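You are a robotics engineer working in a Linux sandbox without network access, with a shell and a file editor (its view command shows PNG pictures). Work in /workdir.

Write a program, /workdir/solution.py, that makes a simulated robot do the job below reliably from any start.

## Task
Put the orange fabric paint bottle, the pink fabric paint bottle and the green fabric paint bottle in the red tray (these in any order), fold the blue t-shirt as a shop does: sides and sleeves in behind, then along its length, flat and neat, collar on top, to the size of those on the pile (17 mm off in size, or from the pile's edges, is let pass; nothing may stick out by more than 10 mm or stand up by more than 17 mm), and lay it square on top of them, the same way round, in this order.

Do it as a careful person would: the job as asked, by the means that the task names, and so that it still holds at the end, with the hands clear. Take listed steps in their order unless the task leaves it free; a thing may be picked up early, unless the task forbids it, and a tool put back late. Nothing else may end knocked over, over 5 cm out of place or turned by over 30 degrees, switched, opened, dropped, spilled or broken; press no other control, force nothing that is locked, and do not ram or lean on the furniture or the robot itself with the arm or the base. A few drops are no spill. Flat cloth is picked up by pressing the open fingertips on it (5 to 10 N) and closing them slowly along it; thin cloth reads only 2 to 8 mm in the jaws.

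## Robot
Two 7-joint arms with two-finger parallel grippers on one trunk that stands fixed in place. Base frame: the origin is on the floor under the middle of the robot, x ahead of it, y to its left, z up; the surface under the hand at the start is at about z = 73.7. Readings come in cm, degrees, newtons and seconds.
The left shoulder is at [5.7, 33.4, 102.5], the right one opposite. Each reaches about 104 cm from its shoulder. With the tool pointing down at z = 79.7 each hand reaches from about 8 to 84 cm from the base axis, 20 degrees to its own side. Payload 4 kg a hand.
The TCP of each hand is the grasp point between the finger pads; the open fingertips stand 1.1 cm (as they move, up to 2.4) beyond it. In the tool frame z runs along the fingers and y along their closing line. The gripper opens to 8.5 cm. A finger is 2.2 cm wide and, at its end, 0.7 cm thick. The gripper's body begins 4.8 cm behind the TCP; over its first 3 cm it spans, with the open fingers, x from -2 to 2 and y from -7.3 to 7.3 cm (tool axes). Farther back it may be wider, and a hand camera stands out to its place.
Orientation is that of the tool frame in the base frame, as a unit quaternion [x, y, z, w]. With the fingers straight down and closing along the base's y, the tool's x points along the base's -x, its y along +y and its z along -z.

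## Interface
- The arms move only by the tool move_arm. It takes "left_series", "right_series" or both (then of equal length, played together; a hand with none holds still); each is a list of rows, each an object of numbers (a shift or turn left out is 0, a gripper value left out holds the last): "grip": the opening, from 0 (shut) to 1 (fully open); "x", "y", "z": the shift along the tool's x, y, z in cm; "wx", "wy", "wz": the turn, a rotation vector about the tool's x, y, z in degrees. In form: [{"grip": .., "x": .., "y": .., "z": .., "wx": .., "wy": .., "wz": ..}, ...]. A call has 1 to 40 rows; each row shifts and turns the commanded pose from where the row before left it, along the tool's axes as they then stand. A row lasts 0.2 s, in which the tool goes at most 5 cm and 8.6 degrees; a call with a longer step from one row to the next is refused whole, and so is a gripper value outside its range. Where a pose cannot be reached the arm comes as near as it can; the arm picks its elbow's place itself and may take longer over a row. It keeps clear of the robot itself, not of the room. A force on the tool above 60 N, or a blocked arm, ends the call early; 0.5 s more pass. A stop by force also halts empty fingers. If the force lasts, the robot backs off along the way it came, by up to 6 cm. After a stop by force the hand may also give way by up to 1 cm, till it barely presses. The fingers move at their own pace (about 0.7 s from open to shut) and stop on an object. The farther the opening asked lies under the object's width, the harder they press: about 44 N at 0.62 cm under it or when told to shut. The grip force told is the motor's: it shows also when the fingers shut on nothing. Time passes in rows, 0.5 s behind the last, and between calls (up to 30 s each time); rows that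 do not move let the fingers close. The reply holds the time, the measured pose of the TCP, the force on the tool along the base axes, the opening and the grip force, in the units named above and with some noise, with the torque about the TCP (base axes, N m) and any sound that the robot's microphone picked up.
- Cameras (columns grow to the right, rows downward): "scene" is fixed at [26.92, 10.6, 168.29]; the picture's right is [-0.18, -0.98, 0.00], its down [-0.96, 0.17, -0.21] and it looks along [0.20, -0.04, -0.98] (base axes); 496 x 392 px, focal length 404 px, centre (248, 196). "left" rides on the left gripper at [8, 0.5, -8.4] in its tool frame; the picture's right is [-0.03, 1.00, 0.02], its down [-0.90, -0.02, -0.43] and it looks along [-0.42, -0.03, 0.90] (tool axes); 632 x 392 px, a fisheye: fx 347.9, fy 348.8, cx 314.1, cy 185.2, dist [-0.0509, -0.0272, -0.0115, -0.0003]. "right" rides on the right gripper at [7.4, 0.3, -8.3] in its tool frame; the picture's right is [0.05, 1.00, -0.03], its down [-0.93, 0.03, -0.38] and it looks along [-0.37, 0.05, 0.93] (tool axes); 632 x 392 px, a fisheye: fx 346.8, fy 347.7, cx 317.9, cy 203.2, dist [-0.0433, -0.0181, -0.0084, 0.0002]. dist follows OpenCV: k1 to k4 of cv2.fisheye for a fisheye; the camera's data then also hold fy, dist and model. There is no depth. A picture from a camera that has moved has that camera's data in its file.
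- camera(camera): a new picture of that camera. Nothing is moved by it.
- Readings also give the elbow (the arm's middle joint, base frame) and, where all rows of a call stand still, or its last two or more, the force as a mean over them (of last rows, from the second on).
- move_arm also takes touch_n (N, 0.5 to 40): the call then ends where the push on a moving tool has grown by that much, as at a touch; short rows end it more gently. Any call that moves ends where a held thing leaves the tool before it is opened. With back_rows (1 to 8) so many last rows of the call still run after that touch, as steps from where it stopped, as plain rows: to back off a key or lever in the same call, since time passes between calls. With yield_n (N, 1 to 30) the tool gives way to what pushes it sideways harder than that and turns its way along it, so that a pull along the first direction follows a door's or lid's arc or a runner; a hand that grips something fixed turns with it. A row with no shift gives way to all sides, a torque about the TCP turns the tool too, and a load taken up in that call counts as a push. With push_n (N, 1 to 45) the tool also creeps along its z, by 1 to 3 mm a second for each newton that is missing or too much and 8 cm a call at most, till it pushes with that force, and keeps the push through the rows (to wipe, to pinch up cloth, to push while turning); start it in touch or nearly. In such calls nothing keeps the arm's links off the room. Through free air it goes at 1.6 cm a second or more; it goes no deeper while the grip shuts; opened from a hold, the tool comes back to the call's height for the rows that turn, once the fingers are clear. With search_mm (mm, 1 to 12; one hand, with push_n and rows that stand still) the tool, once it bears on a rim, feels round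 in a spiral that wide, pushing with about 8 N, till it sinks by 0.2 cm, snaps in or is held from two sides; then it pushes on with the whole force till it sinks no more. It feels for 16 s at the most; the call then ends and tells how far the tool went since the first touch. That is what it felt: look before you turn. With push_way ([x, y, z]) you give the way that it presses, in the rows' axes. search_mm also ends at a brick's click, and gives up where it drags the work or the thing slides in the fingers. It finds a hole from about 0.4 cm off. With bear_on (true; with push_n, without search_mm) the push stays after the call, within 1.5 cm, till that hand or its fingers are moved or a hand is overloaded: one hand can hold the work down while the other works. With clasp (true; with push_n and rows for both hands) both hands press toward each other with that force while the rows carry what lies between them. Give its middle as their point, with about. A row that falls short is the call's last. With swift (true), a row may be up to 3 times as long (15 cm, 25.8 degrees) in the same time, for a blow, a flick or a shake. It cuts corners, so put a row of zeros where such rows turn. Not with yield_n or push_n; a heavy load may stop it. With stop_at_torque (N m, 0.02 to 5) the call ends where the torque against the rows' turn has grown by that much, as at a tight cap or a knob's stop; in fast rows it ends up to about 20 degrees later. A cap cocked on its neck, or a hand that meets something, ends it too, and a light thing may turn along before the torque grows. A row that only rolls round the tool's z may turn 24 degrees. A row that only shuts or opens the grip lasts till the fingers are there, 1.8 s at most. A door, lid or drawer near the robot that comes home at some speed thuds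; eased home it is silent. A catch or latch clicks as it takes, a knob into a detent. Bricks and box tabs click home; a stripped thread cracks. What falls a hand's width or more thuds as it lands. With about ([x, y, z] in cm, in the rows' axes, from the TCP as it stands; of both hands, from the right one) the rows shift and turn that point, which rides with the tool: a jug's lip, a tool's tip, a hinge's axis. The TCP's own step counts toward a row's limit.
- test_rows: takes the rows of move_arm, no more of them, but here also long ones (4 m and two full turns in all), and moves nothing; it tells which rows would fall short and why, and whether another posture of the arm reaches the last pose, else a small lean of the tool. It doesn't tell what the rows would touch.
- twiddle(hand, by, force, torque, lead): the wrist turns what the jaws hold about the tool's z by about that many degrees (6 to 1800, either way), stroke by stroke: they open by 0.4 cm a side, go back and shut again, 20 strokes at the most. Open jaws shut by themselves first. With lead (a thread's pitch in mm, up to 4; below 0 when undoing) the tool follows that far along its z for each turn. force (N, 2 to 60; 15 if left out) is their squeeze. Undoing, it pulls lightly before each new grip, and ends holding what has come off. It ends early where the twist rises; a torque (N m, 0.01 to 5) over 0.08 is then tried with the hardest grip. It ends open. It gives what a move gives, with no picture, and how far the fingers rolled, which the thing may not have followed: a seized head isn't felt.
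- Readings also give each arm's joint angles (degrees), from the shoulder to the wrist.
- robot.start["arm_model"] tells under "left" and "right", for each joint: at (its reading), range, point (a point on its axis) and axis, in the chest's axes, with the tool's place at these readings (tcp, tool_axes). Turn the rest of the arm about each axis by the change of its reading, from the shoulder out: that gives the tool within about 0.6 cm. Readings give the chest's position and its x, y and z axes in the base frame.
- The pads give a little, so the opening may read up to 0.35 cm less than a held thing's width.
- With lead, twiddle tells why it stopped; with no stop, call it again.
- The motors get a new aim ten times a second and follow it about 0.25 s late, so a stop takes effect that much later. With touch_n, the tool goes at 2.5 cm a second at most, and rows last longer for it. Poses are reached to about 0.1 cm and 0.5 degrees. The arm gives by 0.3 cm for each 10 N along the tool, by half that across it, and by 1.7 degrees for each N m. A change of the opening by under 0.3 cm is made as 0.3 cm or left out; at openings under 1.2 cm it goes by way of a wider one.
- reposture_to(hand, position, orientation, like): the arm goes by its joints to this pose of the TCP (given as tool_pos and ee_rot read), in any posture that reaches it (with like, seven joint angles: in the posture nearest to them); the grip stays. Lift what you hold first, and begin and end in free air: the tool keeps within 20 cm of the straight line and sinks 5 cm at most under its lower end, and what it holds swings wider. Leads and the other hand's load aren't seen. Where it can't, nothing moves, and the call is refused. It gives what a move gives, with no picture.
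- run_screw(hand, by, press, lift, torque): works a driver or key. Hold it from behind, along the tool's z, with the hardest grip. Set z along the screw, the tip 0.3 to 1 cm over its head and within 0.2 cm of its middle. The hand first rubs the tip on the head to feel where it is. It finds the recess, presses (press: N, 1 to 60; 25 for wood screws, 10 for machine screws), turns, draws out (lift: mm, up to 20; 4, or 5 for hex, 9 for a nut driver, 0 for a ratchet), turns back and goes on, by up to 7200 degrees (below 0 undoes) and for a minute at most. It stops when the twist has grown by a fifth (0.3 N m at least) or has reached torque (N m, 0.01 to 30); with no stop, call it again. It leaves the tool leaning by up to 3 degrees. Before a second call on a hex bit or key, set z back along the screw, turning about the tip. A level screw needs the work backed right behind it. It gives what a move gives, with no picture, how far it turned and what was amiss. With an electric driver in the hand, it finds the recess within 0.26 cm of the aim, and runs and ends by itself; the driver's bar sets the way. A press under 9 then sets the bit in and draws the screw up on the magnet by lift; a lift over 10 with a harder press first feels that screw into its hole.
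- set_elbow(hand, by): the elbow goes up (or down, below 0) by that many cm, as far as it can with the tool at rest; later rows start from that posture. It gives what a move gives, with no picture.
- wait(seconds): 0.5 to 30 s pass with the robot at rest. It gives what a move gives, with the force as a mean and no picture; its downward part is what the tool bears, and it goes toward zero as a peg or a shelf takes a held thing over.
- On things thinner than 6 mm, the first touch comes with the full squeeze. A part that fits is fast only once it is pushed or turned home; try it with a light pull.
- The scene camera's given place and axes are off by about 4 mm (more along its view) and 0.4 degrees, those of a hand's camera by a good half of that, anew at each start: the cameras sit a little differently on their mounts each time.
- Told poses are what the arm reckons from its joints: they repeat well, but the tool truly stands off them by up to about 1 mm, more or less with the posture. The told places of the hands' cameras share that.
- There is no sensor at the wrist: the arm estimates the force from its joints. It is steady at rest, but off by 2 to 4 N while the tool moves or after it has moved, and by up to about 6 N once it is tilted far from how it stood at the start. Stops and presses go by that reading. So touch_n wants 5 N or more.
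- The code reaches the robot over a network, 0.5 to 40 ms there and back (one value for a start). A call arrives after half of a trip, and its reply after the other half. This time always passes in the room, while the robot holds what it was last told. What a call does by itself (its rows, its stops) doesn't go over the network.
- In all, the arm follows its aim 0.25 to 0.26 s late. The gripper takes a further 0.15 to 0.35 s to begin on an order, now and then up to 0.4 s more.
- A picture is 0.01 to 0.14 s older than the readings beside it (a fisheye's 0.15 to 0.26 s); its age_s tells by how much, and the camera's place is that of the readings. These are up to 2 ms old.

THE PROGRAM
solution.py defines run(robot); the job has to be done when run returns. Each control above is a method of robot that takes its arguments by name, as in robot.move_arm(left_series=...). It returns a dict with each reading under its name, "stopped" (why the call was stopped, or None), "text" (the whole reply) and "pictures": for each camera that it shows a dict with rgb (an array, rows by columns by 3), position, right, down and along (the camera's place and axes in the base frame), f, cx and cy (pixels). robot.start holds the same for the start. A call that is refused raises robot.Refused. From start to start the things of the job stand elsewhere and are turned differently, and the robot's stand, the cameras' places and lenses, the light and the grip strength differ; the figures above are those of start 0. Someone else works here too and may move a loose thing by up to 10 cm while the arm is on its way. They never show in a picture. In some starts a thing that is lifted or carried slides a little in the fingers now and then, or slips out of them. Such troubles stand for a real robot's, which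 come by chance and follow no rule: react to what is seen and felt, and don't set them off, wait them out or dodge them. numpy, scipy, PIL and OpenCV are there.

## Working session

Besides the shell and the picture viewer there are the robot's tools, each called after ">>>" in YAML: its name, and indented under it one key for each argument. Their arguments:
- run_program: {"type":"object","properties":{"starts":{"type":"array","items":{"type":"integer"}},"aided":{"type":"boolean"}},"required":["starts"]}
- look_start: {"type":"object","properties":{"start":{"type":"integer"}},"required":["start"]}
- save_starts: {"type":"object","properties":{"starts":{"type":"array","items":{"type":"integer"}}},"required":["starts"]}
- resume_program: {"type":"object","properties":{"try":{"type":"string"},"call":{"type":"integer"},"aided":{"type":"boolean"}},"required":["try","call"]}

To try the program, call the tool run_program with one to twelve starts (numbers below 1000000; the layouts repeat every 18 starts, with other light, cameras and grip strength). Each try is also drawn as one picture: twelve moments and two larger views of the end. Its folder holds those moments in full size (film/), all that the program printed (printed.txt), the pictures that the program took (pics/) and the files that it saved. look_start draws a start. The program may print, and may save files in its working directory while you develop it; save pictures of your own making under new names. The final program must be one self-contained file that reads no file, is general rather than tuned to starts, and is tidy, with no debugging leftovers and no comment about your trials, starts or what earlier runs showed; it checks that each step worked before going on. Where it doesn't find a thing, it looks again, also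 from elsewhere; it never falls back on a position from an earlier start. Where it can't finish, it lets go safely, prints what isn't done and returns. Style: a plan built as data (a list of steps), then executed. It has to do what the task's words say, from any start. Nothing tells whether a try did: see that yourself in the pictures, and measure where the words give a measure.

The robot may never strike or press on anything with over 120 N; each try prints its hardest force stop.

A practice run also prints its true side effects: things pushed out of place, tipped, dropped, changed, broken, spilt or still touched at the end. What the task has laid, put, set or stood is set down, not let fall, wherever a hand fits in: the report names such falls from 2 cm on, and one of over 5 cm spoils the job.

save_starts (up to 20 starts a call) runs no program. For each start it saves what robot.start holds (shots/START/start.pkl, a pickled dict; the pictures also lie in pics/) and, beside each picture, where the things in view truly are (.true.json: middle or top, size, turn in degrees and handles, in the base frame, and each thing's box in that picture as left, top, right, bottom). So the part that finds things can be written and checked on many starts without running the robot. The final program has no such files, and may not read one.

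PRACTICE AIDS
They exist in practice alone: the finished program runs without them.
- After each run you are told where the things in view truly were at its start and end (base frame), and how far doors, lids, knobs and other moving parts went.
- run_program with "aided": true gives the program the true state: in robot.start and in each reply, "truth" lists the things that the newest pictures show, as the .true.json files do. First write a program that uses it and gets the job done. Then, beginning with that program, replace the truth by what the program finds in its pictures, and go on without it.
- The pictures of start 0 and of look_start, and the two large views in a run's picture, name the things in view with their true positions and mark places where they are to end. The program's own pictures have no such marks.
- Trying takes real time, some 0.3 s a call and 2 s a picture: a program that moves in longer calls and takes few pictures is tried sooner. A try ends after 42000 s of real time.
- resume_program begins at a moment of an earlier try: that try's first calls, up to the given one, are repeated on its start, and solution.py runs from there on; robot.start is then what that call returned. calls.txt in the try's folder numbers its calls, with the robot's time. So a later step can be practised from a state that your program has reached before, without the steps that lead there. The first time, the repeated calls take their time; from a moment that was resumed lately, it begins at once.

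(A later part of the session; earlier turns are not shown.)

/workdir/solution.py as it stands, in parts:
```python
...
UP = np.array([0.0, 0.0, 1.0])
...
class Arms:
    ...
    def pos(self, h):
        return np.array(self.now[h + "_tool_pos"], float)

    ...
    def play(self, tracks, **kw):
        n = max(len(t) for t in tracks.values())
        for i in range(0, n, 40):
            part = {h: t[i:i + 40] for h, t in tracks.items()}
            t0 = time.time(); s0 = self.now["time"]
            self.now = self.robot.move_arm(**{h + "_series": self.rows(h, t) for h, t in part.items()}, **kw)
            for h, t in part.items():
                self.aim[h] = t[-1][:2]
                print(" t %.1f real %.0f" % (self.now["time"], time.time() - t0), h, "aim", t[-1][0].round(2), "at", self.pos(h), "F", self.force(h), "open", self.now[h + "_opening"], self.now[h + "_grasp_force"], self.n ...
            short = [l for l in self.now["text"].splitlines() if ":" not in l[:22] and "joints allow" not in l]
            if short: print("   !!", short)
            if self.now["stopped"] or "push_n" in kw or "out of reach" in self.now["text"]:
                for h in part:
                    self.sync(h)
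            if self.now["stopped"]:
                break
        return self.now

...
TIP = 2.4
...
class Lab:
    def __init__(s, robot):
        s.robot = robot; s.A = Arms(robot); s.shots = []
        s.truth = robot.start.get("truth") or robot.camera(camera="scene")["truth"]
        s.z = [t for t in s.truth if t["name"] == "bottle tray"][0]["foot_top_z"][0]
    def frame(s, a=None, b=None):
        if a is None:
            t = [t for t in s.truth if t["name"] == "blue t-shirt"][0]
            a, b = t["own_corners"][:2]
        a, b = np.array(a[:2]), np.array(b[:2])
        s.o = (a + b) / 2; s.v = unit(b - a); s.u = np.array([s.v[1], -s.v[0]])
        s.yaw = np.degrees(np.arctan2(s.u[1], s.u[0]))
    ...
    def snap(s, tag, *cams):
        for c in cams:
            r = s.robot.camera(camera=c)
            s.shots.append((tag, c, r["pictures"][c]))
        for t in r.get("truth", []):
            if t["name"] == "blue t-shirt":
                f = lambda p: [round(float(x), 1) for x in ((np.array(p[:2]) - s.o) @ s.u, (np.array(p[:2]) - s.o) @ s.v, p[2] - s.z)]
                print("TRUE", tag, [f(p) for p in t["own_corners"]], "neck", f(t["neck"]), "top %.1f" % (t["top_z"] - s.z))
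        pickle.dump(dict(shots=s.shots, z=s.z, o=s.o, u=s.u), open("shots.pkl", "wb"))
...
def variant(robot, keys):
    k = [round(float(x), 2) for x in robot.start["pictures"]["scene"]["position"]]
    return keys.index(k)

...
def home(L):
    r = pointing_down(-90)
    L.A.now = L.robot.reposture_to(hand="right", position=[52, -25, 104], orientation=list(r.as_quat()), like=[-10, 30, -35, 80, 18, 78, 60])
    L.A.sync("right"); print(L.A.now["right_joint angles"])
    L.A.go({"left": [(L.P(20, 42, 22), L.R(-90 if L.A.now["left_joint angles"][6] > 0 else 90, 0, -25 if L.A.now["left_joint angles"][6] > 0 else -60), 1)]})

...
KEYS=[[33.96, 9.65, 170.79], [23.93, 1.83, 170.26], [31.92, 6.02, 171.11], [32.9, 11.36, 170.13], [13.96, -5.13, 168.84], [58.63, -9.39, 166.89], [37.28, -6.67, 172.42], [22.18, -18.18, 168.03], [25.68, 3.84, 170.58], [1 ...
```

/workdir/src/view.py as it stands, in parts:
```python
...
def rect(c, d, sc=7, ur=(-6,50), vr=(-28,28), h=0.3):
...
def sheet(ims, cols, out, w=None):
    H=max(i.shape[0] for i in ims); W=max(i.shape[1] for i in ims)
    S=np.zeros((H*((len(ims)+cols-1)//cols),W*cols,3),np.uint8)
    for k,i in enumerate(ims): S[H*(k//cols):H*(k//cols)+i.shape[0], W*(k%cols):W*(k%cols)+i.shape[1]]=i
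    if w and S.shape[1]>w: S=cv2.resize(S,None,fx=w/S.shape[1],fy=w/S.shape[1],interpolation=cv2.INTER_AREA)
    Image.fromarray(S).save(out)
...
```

View /workdir/v/b.png

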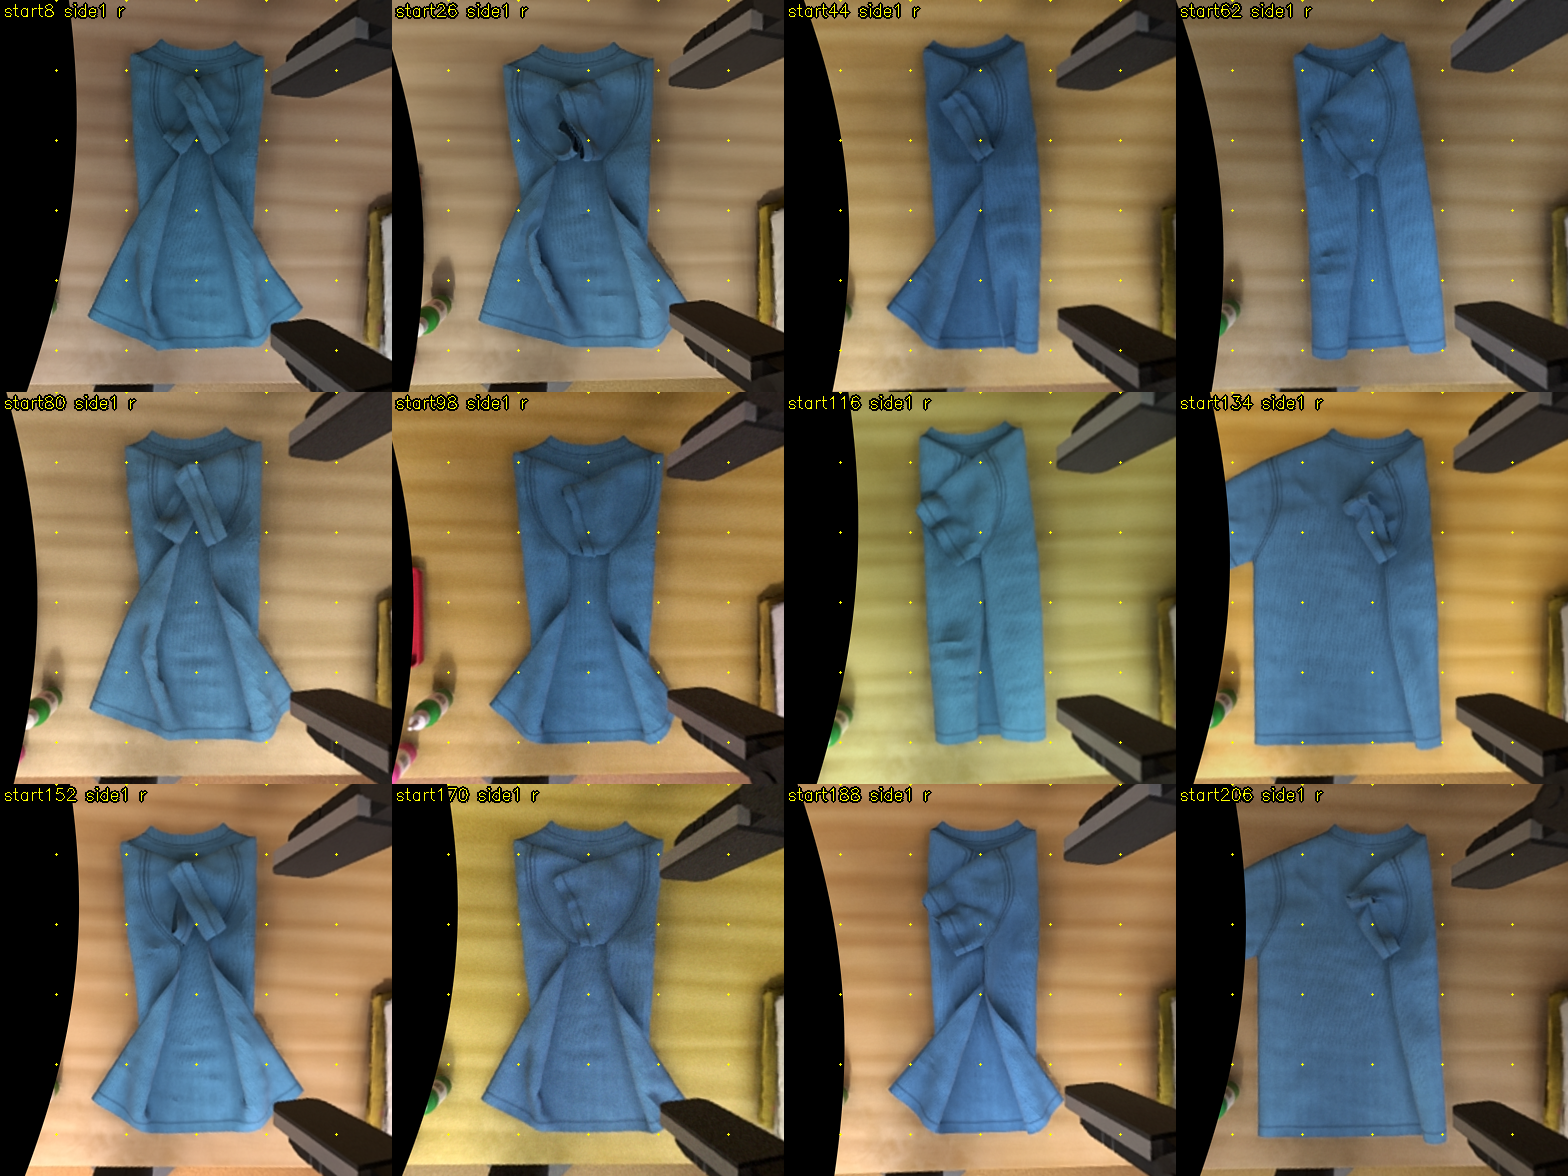

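View /workdir/v/a.png

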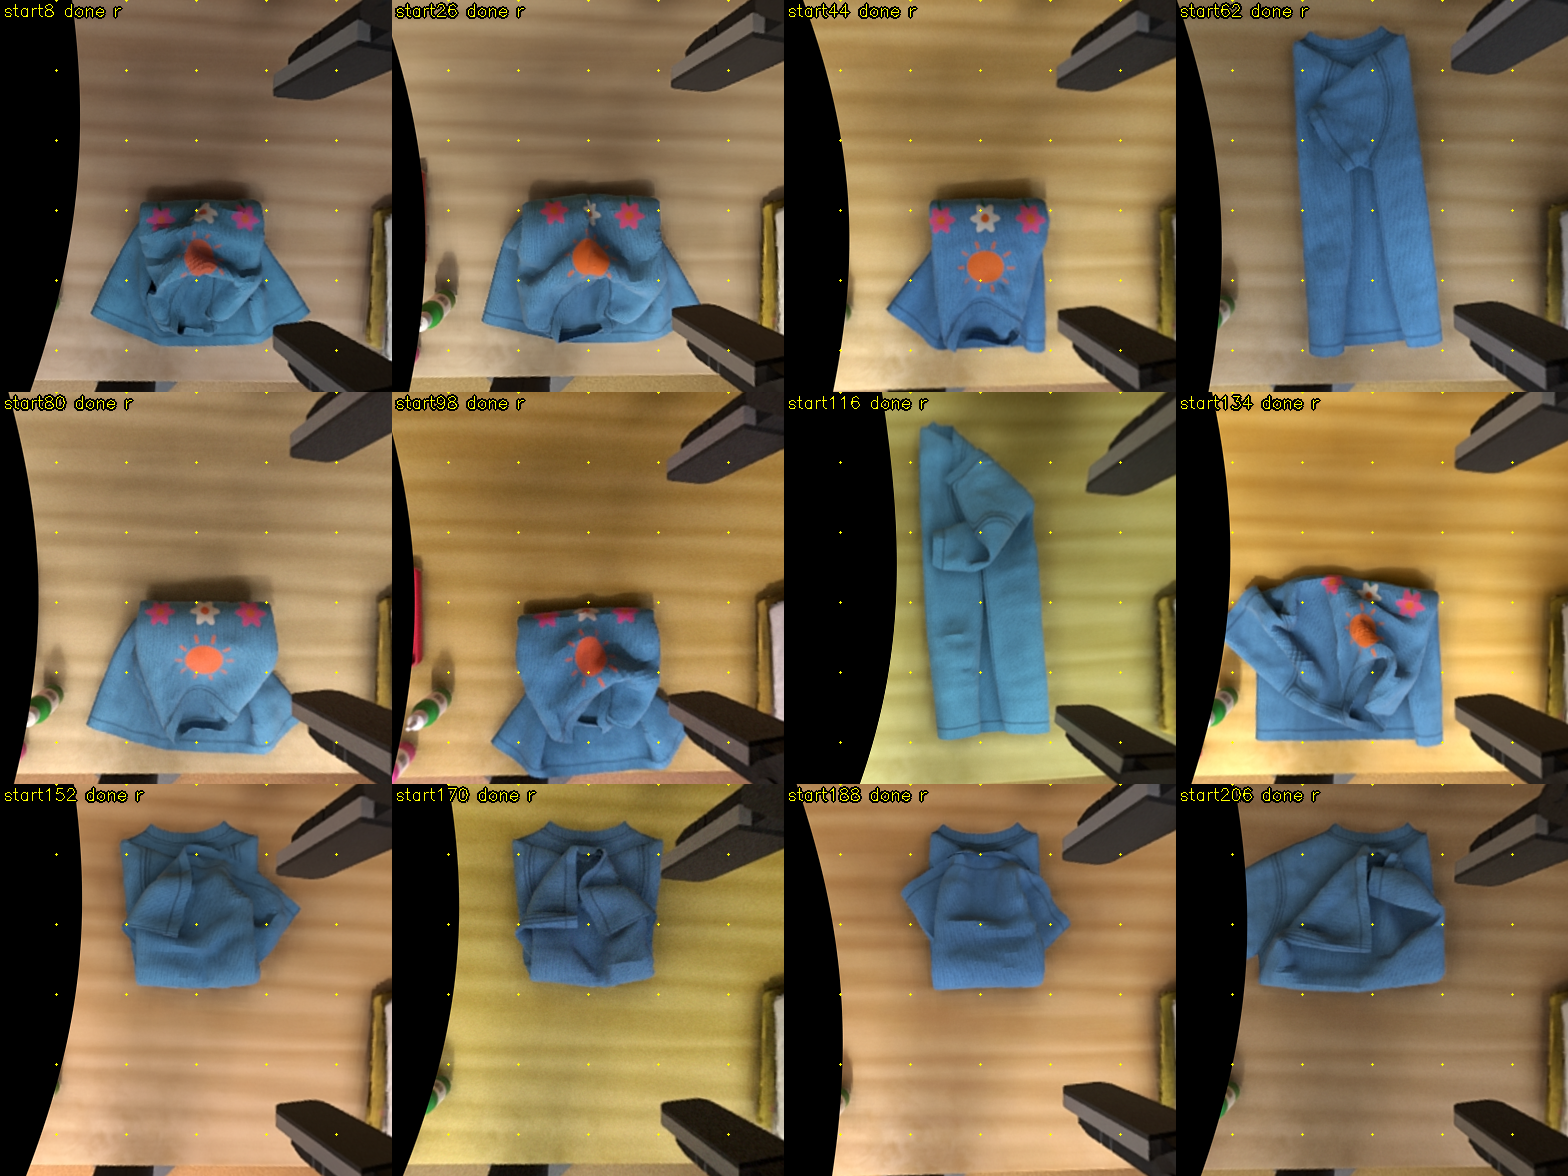

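```bash
cd /workdir; python3 - <<'EOF'
import sys; sys.path.insert(0,'src')
from view import *
d=pickle.load(open('runs/007_start8/shots.pkl','rb'))
p=[c for t,_,c in d['shots'] if t=='pile']
a=np.radians(-5.0)
dd=dict(o=np.array([42,-52.]),u=np.array([np.cos(a),np.sin(a)]),z=75.0)
ims=[rect(p[0],dd,14,(-14,14),(-14,14),3.3),p[1]['rgb'],p[2]['rgb']]
d=pickle.load(open('runs/007_start44/shots.pkl','rb'))
ims+=[c['rgb'] for t,k,c in d['shots'] if (t,k) in (('done','left'),)]
sheet(ims,2,'v/a.png')
EOF
```

```text
(no output)
```

View /workdir/v/a.png

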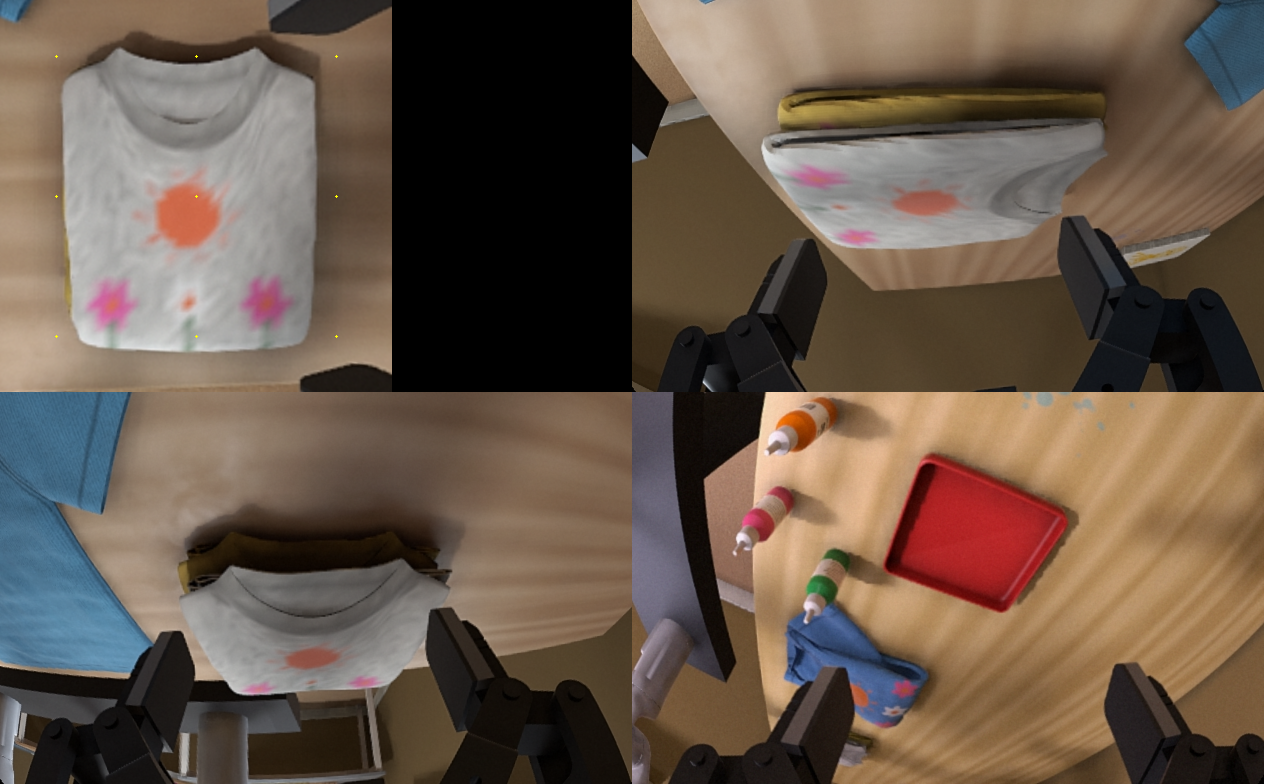

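```bash
cd /workdir
cat > src/lab2.py <<'EOF'
import time, pickle, builtins
import numpy as np
from scipy.spatial.transform import Rotation
_log = open("log.txt", "w")
def print(*a):
    builtins.print(*a, file=_log, flush=True)
HANDS = ("left", "right"); UP = np.array([0, 0, 1.0]); TIP = 2.4
DOWN = Rotation.from_quat([0, 1, 0, 0])
SH = {"left": np.array([6, 33.5, 102.5]), "right": np.array([6, -33.5, 102.5])}
def unit(v): v = np.asarray(v, float); return v / np.linalg.norm(v)
def at(xy, z): return np.array([xy[0], xy[1], z], float)
def ang(d): return np.degrees(np.arctan2(d[1], d[0]))
def way(a): return np.array([np.cos(np.radians(a)), np.sin(np.radians(a))])
# pose: [x, y, z of fingertip, yaw, lean x, lean y]
def rot(p): return Rotation.from_rotvec([p[5], -p[4], 0], degrees=True) * Rotation.from_euler("z", p[3], degrees=True) * DOWN
def tcp(p): return p[:3] - rot(p).apply([0, 0, TIP])
def moved(p, xy=(0, 0), dz=0): return p + np.array([xy[0], xy[1], dz, 0, 0, 0])
def low(p, opening):
    m = rot(p).as_matrix(); return 1.1 * abs(m[2, 0]) + (opening / 2 + 0.7) * abs(m[2, 1])
def reach(h, p): return np.linalg.norm(p[:3] - rot(p).apply([0, 0, 33.4]) - SH[h])
def fit(h, p, w=None, far=70.5, near=27.5):
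    p = np.array(p, float)
    d = unit((p[:3] - SH[h])[:2])
    w = d if w is None else w * np.sign(w @ d)
    sg = 1 if reach(h, p) > far else -1
    for a in range(160):
        if near < reach(h, p) < far: break
        p[4:] += sg * w * 0.5
    return p
def pose(h, tip, close, lean=(0, 0), near=None, level=False):
    if near is None: near = (-150 if h == "right" else -130) + ang(tip - SH[h])
    yaw = near + (ang(close) - near) % 180 - 90
    return fit(h, [*tip, yaw, *lean], np.array([-close[1], close[0]]) if level else None)

class Lab:
    def __init__(s, robot):
        s.robot = robot; s.now = robot.start; s.aim = {h: np.zeros(6) for h in HANDS}; s.shots = []
        for h in HANDS: s.sync(h)
        s.truth = robot.start.get("truth") or robot.camera(camera="scene")["truth"]
        s.z = [t for t in s.truth if t["name"] == "bottle tray"][0]["foot_top_z"][0]
        s.t = [t for t in s.truth if t["name"] == "blue t-shirt"][0]
        a, b = [np.array(p[:2]) for p in s.t["own_corners"][:2]]
        s.frame((a + b) / 2, ang(b - a) - 90)
        s.var = KEYS.index([round(float(x), 2) for x in robot.camera(camera="scene")["pictures"]["scene"]["position"]])
        print("variant", s.var)
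    def frame(s, o, yaw): s.o = o; s.yaw = yaw; s.u = way(yaw); s.v = way(yaw + 90)
    def P(s, u, v, h=0): return at(s.o + u * s.u + v * s.v, s.z + h)
    def D(s, u, v): return u * s.u + v * s.v
    def uv(s, p): d = np.array(p[:2]) - s.o; return np.array([d @ s.u, d @ s.v])
    def sync(s, h):
        r = Rotation.from_quat(s.now[h + "_ee_rot"]); z = r.apply([0, 0, 1])
        lean = z[:2] / (np.linalg.norm(z[:2]) + 1e-9) * np.degrees(np.arctan2(np.linalg.norm(z[:2]), -z[2]))
        yaw = ang(-(Rotation.from_rotvec([lean[1], -lean[0], 0], degrees=True).inv() * r).apply([1, 0, 0]))
        old = s.aim[h][3]
        s.aim[h] = np.array([*(np.array(s.now[h + "_tool_pos"]) + TIP * z), old + (yaw - old + 180) % 360 - 180, *lean])
    def rows(s, h, poses, grips):
        p0 = s.aim[h]; out = []
        for p, g in zip(poses, grips):
            ri = rot(p0).inv()
            row = dict(zip(("x", "y", "z", "wx", "wy", "wz"), map(float, [*ri.apply(tcp(p) - tcp(p0)), *(ri * rot(p)).as_rotvec(degrees=True)])))
            if g is not None: row["grip"] = float(np.clip(g / 8.5, 0, 1))
            out.append(row); p0 = p
        return out
    def play(s, ways, grips=None, step=4.5, **kw):
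        m = len(next(iter(ways.values())))
        if not isinstance(grips, list): grips = [grips] * m
        tr = {h: [] for h in ways}; G = []; last = dict(s.aim)
        for k in range(m):
            n = 1
            for h, w in ways.items():
                d = w[k] - last[h]
                n = max(n, int(np.ceil(np.linalg.norm(d[:3]) / step - 1e-6)), int(np.ceil(sum(np.degrees((rot(last[h] + d * i / 4).inv() * rot(last[h] + d * (i + 1) / 4)).magnitude()) for i in range(4)) / 7.8)))
            for h, w in ways.items():
                tr[h] += [last[h] + (w[k] - last[h]) * i / n for i in range(1, n + 1)]; last[h] = w[k]
            G += [grips[k]] * n
        for i in range(0, len(G), 40):
            t0 = time.time(); s0 = s.now["time"]
            s.now = s.robot.move_arm(**{h + "_series": s.rows(h, t[i:i + 40], G[i:i + 40]) for h, t in tr.items()}, **kw)
            for h, t in tr.items():
                s.aim[h] = t[i:i + 40][-1]
                print(" t %.1f +%.1f n %d real %.0f" % (s.now["time"], s.now["time"] - s0, len(G[i:i + 40]), time.time() - t0), h, s.aim[h].round(1), "err", (s.now[h + "_tool_pos"] - tcp(s.aim[h])).round(2), "F", s.now[h + "_force"], "open", s.now[h + "_opening"], s.now[h + "_grasp_force"], np.round(s.now[h + "_joint angles"]))
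            short = [l for l in s.now["text"].splitlines() if ":" not in l[:22] and "joints allow" not in l]
            if short: print("   !!", short)
            if short or "push_n" in kw:
                for h in tr: s.sync(h)
            if short: return False
        return True
    def snap(s, tag, *cams):
        for c in cams:
            r = s.robot.camera(camera=c); s.shots.append((tag, c, r["pictures"][c]))
            for t in r.get("truth", []):
                if t["name"] == "blue t-shirt": s.t = t
        f = lambda p: [round(float(x), 1) for x in (*s.uv(p), p[2] - s.z)]
        print("TRUE", tag, [f(p) for p in s.t["own_corners"]], "neck", f(s.t["neck"]), "mid %.1f top %.1f" % (s.t["centre"][2] - s.z, s.t["top_z"] - s.z))
        pickle.dump(dict(shots=s.shots, z=s.z, o=s.o, u=s.u), open("shots.pkl", "wb"))
    def home(s):
        for h, p, like in (("left", [40, 38, 100, -90, 0, 0], [-25, 20, -35, 100, 15, 65, 70]), ("right", [52, -25, 102, -90, 0, 0], [-10, 30, -35, 80, 18, 78, 60])):
            p = np.array(p, float)
            s.now = s.robot.reposture_to(hand=h, position=list(tcp(p)), orientation=list(rot(p).as_quat()), like=like)
            s.aim[h] = p; print(s.now[h + "_joint angles"])
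    def look(s, tag, c=None, h=32, near=-90):
        c = s.P(22, 0) if c is None else c
        sg = 1 if near == -90 else -1
        s.play({"right": [fit("right", [*at(c[:2] - sg * s.v, s.z + h), s.yaw + near, *(15 * sg * s.v)])]}, 8.5)
        s.snap(tag, "right")
    def pinch(s, specs, opening, keep=1.0, push=7, rate=0.5, thick=0.15):
        """specs: hand -> (inner xy, out, tilt, near)"""
        C = {}
        for h, (inner, out, tilt, near) in specs.items():
            p = pose(h, at(inner[:2] + out * opening / 2, s.z), out, -out * tilt, near, level=True)
            C[h] = moved(p, dz=low(p, opening) + thick)
        s.play({h: [fit(h, moved(p, dz=14)), moved(p, dz=7)] for h, p in C.items()}, opening)
        s.play({h: [moved(p, dz=d) for d in (3, 1.2, 0.3, 0)] for h, p in C.items()})
        n = int(np.ceil(opening / rate)); ks = list(range(1, n + 2)) + [n + 1.01]
        s.play({h: [moved(p, -specs[h][1] * (opening / 2 - 0.15) * max(keep, 0.1) * max(k - 1, 0.2) / n) for k in ks] for h, p in C.items()}, [opening * max(0, 1 - k / n) for k in ks], push_n=push)
        print("PINCH", *[s.now[h + "_opening"] for h in C])
    def arc(s, ends, n=13, rise=0.65, bow=(0, 0), **kw):
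        tr = {}
        for h, p1 in ends.items():
            p0 = s.aim[h]; d = np.linalg.norm((p1 - p0)[:2]) / 2; tr[h] = []
            for k in np.arange(1, n + 1) / n:
                a = 0.25 * (1 - np.cos(np.pi * k)) + 0.5 * k
                p = p0 + (p1 - p0) * np.array([a, a, a, k, k, k])
                tr[h].append(fit(h, moved(p, np.array(bow) * np.sin(np.pi * k), rise * d * np.sin(np.pi * k)), far=71.5, near=26.5))
        return s.play(tr, **kw)
    def letgo(s, hs, away, opening=2.2, dz=0):
        s.play({h: [fit(h, moved(s.aim[h], away * a, z), far=71.5) for a, z in ((0, 0), (0.3, dz / 3), (0.65, dz * 2 / 3), (1, dz), (1, 4.4), (1, 8.8))] for h in hs}, opening)
EOF
cat > src/mk.py <<'EOF'
import sys,pickle
keys=[[round(float(x),2) for x in pickle.load(open(f"/workdir/shots/{s}/start.pkl","rb"))["pictures"]["scene"]["position"]] for s in sys.argv[2:]]
open("/workdir/solution.py","w").write("".join(open("/workdir/src/"+f+".py").read() for f in ["lab2"]+sys.argv[1].split("+"))+"\nKEYS=%r\n"%keys)
EOF
cat > src/logs.sh <<'EOF'
for d in $(ls -d /workdir/runs/$1* | sort -V); do echo -n "$(basename $d): "; grep -h "variant\|PINCH" $d/log.txt | tr '\n' ' ' | sed 's/PINCH/|/g'; echo; grep -h "$2\|!!" $d/log.txt | cut -c1-150 | tr -d ','; done
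EOF
cat > src/e4.py <<'EOF'

def refit(L):
    hem, corner = np.array(L.t["own_corners"][0][:2]), np.array(L.t["own_corners"][3][:2])
    a = ang(corner - hem) - ang([34.7, -8.6])
    L.frame(hem + 16.65 * way(a + 90), a)

def side(L, sg, rise=0.65, bow=0, n=13, along=2.3, hem=None, top=9.3, bot=7.9):
    D = lambda a, b: L.D(a, sg * b)
    line = unit(D(42.7, top - bot)); nl = np.array([-line[1], line[0]])
    M = lambda d: d - 2 * (d @ nl) * nl
    def mirror(p, extra):
        o = L.P(0, sg * (bot + extra))[:2]; return o + M(p[:2] - o)
    hemspec = (L.P(2, sg * 13.8), D(0, 1), 5, None)
    if hem == "first":
        L.pinch({"right": hemspec}, 3.3)
        e = at(mirror(L.aim["right"], 0.5), L.z + 1.5)
        L.arc({"right": pose("right", e, L.v, D(0, 20), near=L.aim["right"][3])}, n=8)
        L.letgo(["right"], D(0, -3))
        L.snap("hem", "right")
    corner = np.array(L.t["own_corners"][2 if sg > 0 else 3][:2])
    nn, c = D(-0.547, 0.837), D(-0.837, -0.547)
    if hem == "first":
        a = ang(corner - L.P(42, sg * 11)[:2]) - ang(D(-7.3, 14.25)); nn, c = way(ang(nn) + a), way(ang(c) + a)
    op = 3.3
    sh = "left" if hem == "both" else "right"
    specs = {sh: (corner + along * c - nn * (op + 0.6), nn, 0, None)}
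    if hem == "both": specs["right"] = hemspec[:3] + (0,)
    L.pinch(specs, op)
    ends = {sh: pose(sh, at(mirror(L.aim[sh], 0.6), L.z + (1.6 if sg > 0 else 2.3)), M(D(-0.547, 0.837)), -M(nn) * 15, near=L.aim[sh][3])}
    if hem == "first":
        ends[sh][:2] = mirror(L.P(34.7, sg * 25.25)[:2] + along * D(-0.837, -0.547) - D(-0.547, 0.837) * (op + 0.45), 0.6)
    if hem == "both":
        ends["right"] = pose("right", at(mirror(L.aim["right"], 0.5), L.z + 1.5), L.v, D(0, 20), near=0)
    L.arc(ends, n=n, rise=rise, bow=L.u * bow)
    L.letgo(list(ends), M(nn) * 4.5 if hem != "both" else D(0, -4))
    if hem == "both": L.play({"left": [np.array([40, 38, 100, -90, 0, 0.])]}, 8.5)
    L.look("side%d" % (sg < 0))

def transfer(L, kind, fold_u):
    pc, pu = np.array([42, -52.]), way(-5); pv = way(85)
    pc = pc - 0.25 * pu
    neck = np.array(L.t["neck"][:2]); op = 4.6; mid = (fold_u + 43) / 2 + 1
    if kind == 0:   # open end
        inner, out, span, lay, half, near, turn = neck - 3.8 * L.u, L.u, 43.4 - 3.8 - fold_u, pu, 11.15, -90, -180
    if kind == 1:   # left side
        inner, out, span, lay, half, near, turn = L.P(mid, 5.8), L.v, 14.8, -pv, 9.0, -180, 0
    if kind == 2:   # right side
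        inner, out, span, lay, half, near, turn = L.P(mid, -5.8), -L.v, 14.8, pv, 9.0, -180, 0
    L.pinch({"right": (inner, out, 9, near)}, op, thick=0.1)
    L.snap("tpinched", "right")
    p = L.aim["right"]
    L.play({"right": [fit("right", moved(p, -out * span * 0.8 * (1 - np.cos(a)), span * np.sin(a))) for a in np.radians([8, 20, 35, 50, 70, 90])] + [fit("right", moved(p, -out * span * 0.8, span + 7))]})
    L.snap("hang", "left", "right")
    z = L.z + 4.1
    yaw = p[3] + turn + (-5 - L.yaw)
    a = fit("right", [*at(pc - lay * (half + 4), z + span + 3), yaw, 0, 0])
    b = fit("right", [*at(pc - lay * (half + 3), z + span - 1.5), yaw, 0, 0])
    c = fit("right", [*at(pc - lay * (half - 4), z + span - 3), yaw, *(-lay * 12)])
    e = fit("right", [*at(pc - lay * (half - span), z + 2.8), yaw, *(-lay * 55)])
    L.play({"right": [a, b]}, step=3.5)
    L.play({"right": [c, e]}, step=2)
    L.snap("laid", "right", "left", "scene")
    L.play({"right": [fit("right", moved(e, lay * s, dz)) for s, dz in ((0, 0), (1.5, 0), (3, 0), (5, 0.5), (6, 4), (6, 8))]}, 3.5)
    L.look("final", pc, 24)
    L.play({"right": [np.array([42, -41, 84, -90, 0, -35.])]}); L.snap("finalside", "right")

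def run(robot):
    L = Lab(robot); L.home(); var = L.var
    kw = [dict(rise=0.95), dict(rise=0.95, bow=-4), dict(rise=0.65, bow=-4), dict(rise=1.25, bow=-4), dict(rise=0.8, bow=-8), dict(rise=1.25, bow=0),
          dict(hem="first"), dict(hem="first", rise=0.9), dict(hem="first", bow=-2), dict(hem="first", rise=0.8), dict(hem="first", rise=0.8), dict(hem="first", rise=0.8)][var]
    side(L, 1, **(kw if var < 9 else dict(hem="both"))); refit(L); side(L, -1, **kw)
    hv = [L.uv(p) for p in L.t["own_corners"][:2]]
    if max(abs(h[1]) for h in hv) > 8: return
    L.pinch({"right": (L.P(3.6, 0), -L.u, 7, -90)}, 4.4)
    L.snap("lpinched", "right")
    L.arc({"right": pose("right", L.P(39.5, 0, 2.5), L.u, -L.u * 15, near=-90)}, n=16, rise=0.6)
    L.letgo(["right"], L.u * 4)
    L.look("done")
    L.play({"left": [fit("left", [*L.P(8, 22, 18), -90, 25, -45])]}, 8.5)
    transfer(L, var % 3, 22.0)
EOF
python3 src/mk.py e4 8 26 44 62 80 98 116 134 152 170 188 206
```

```text
(no output)
```

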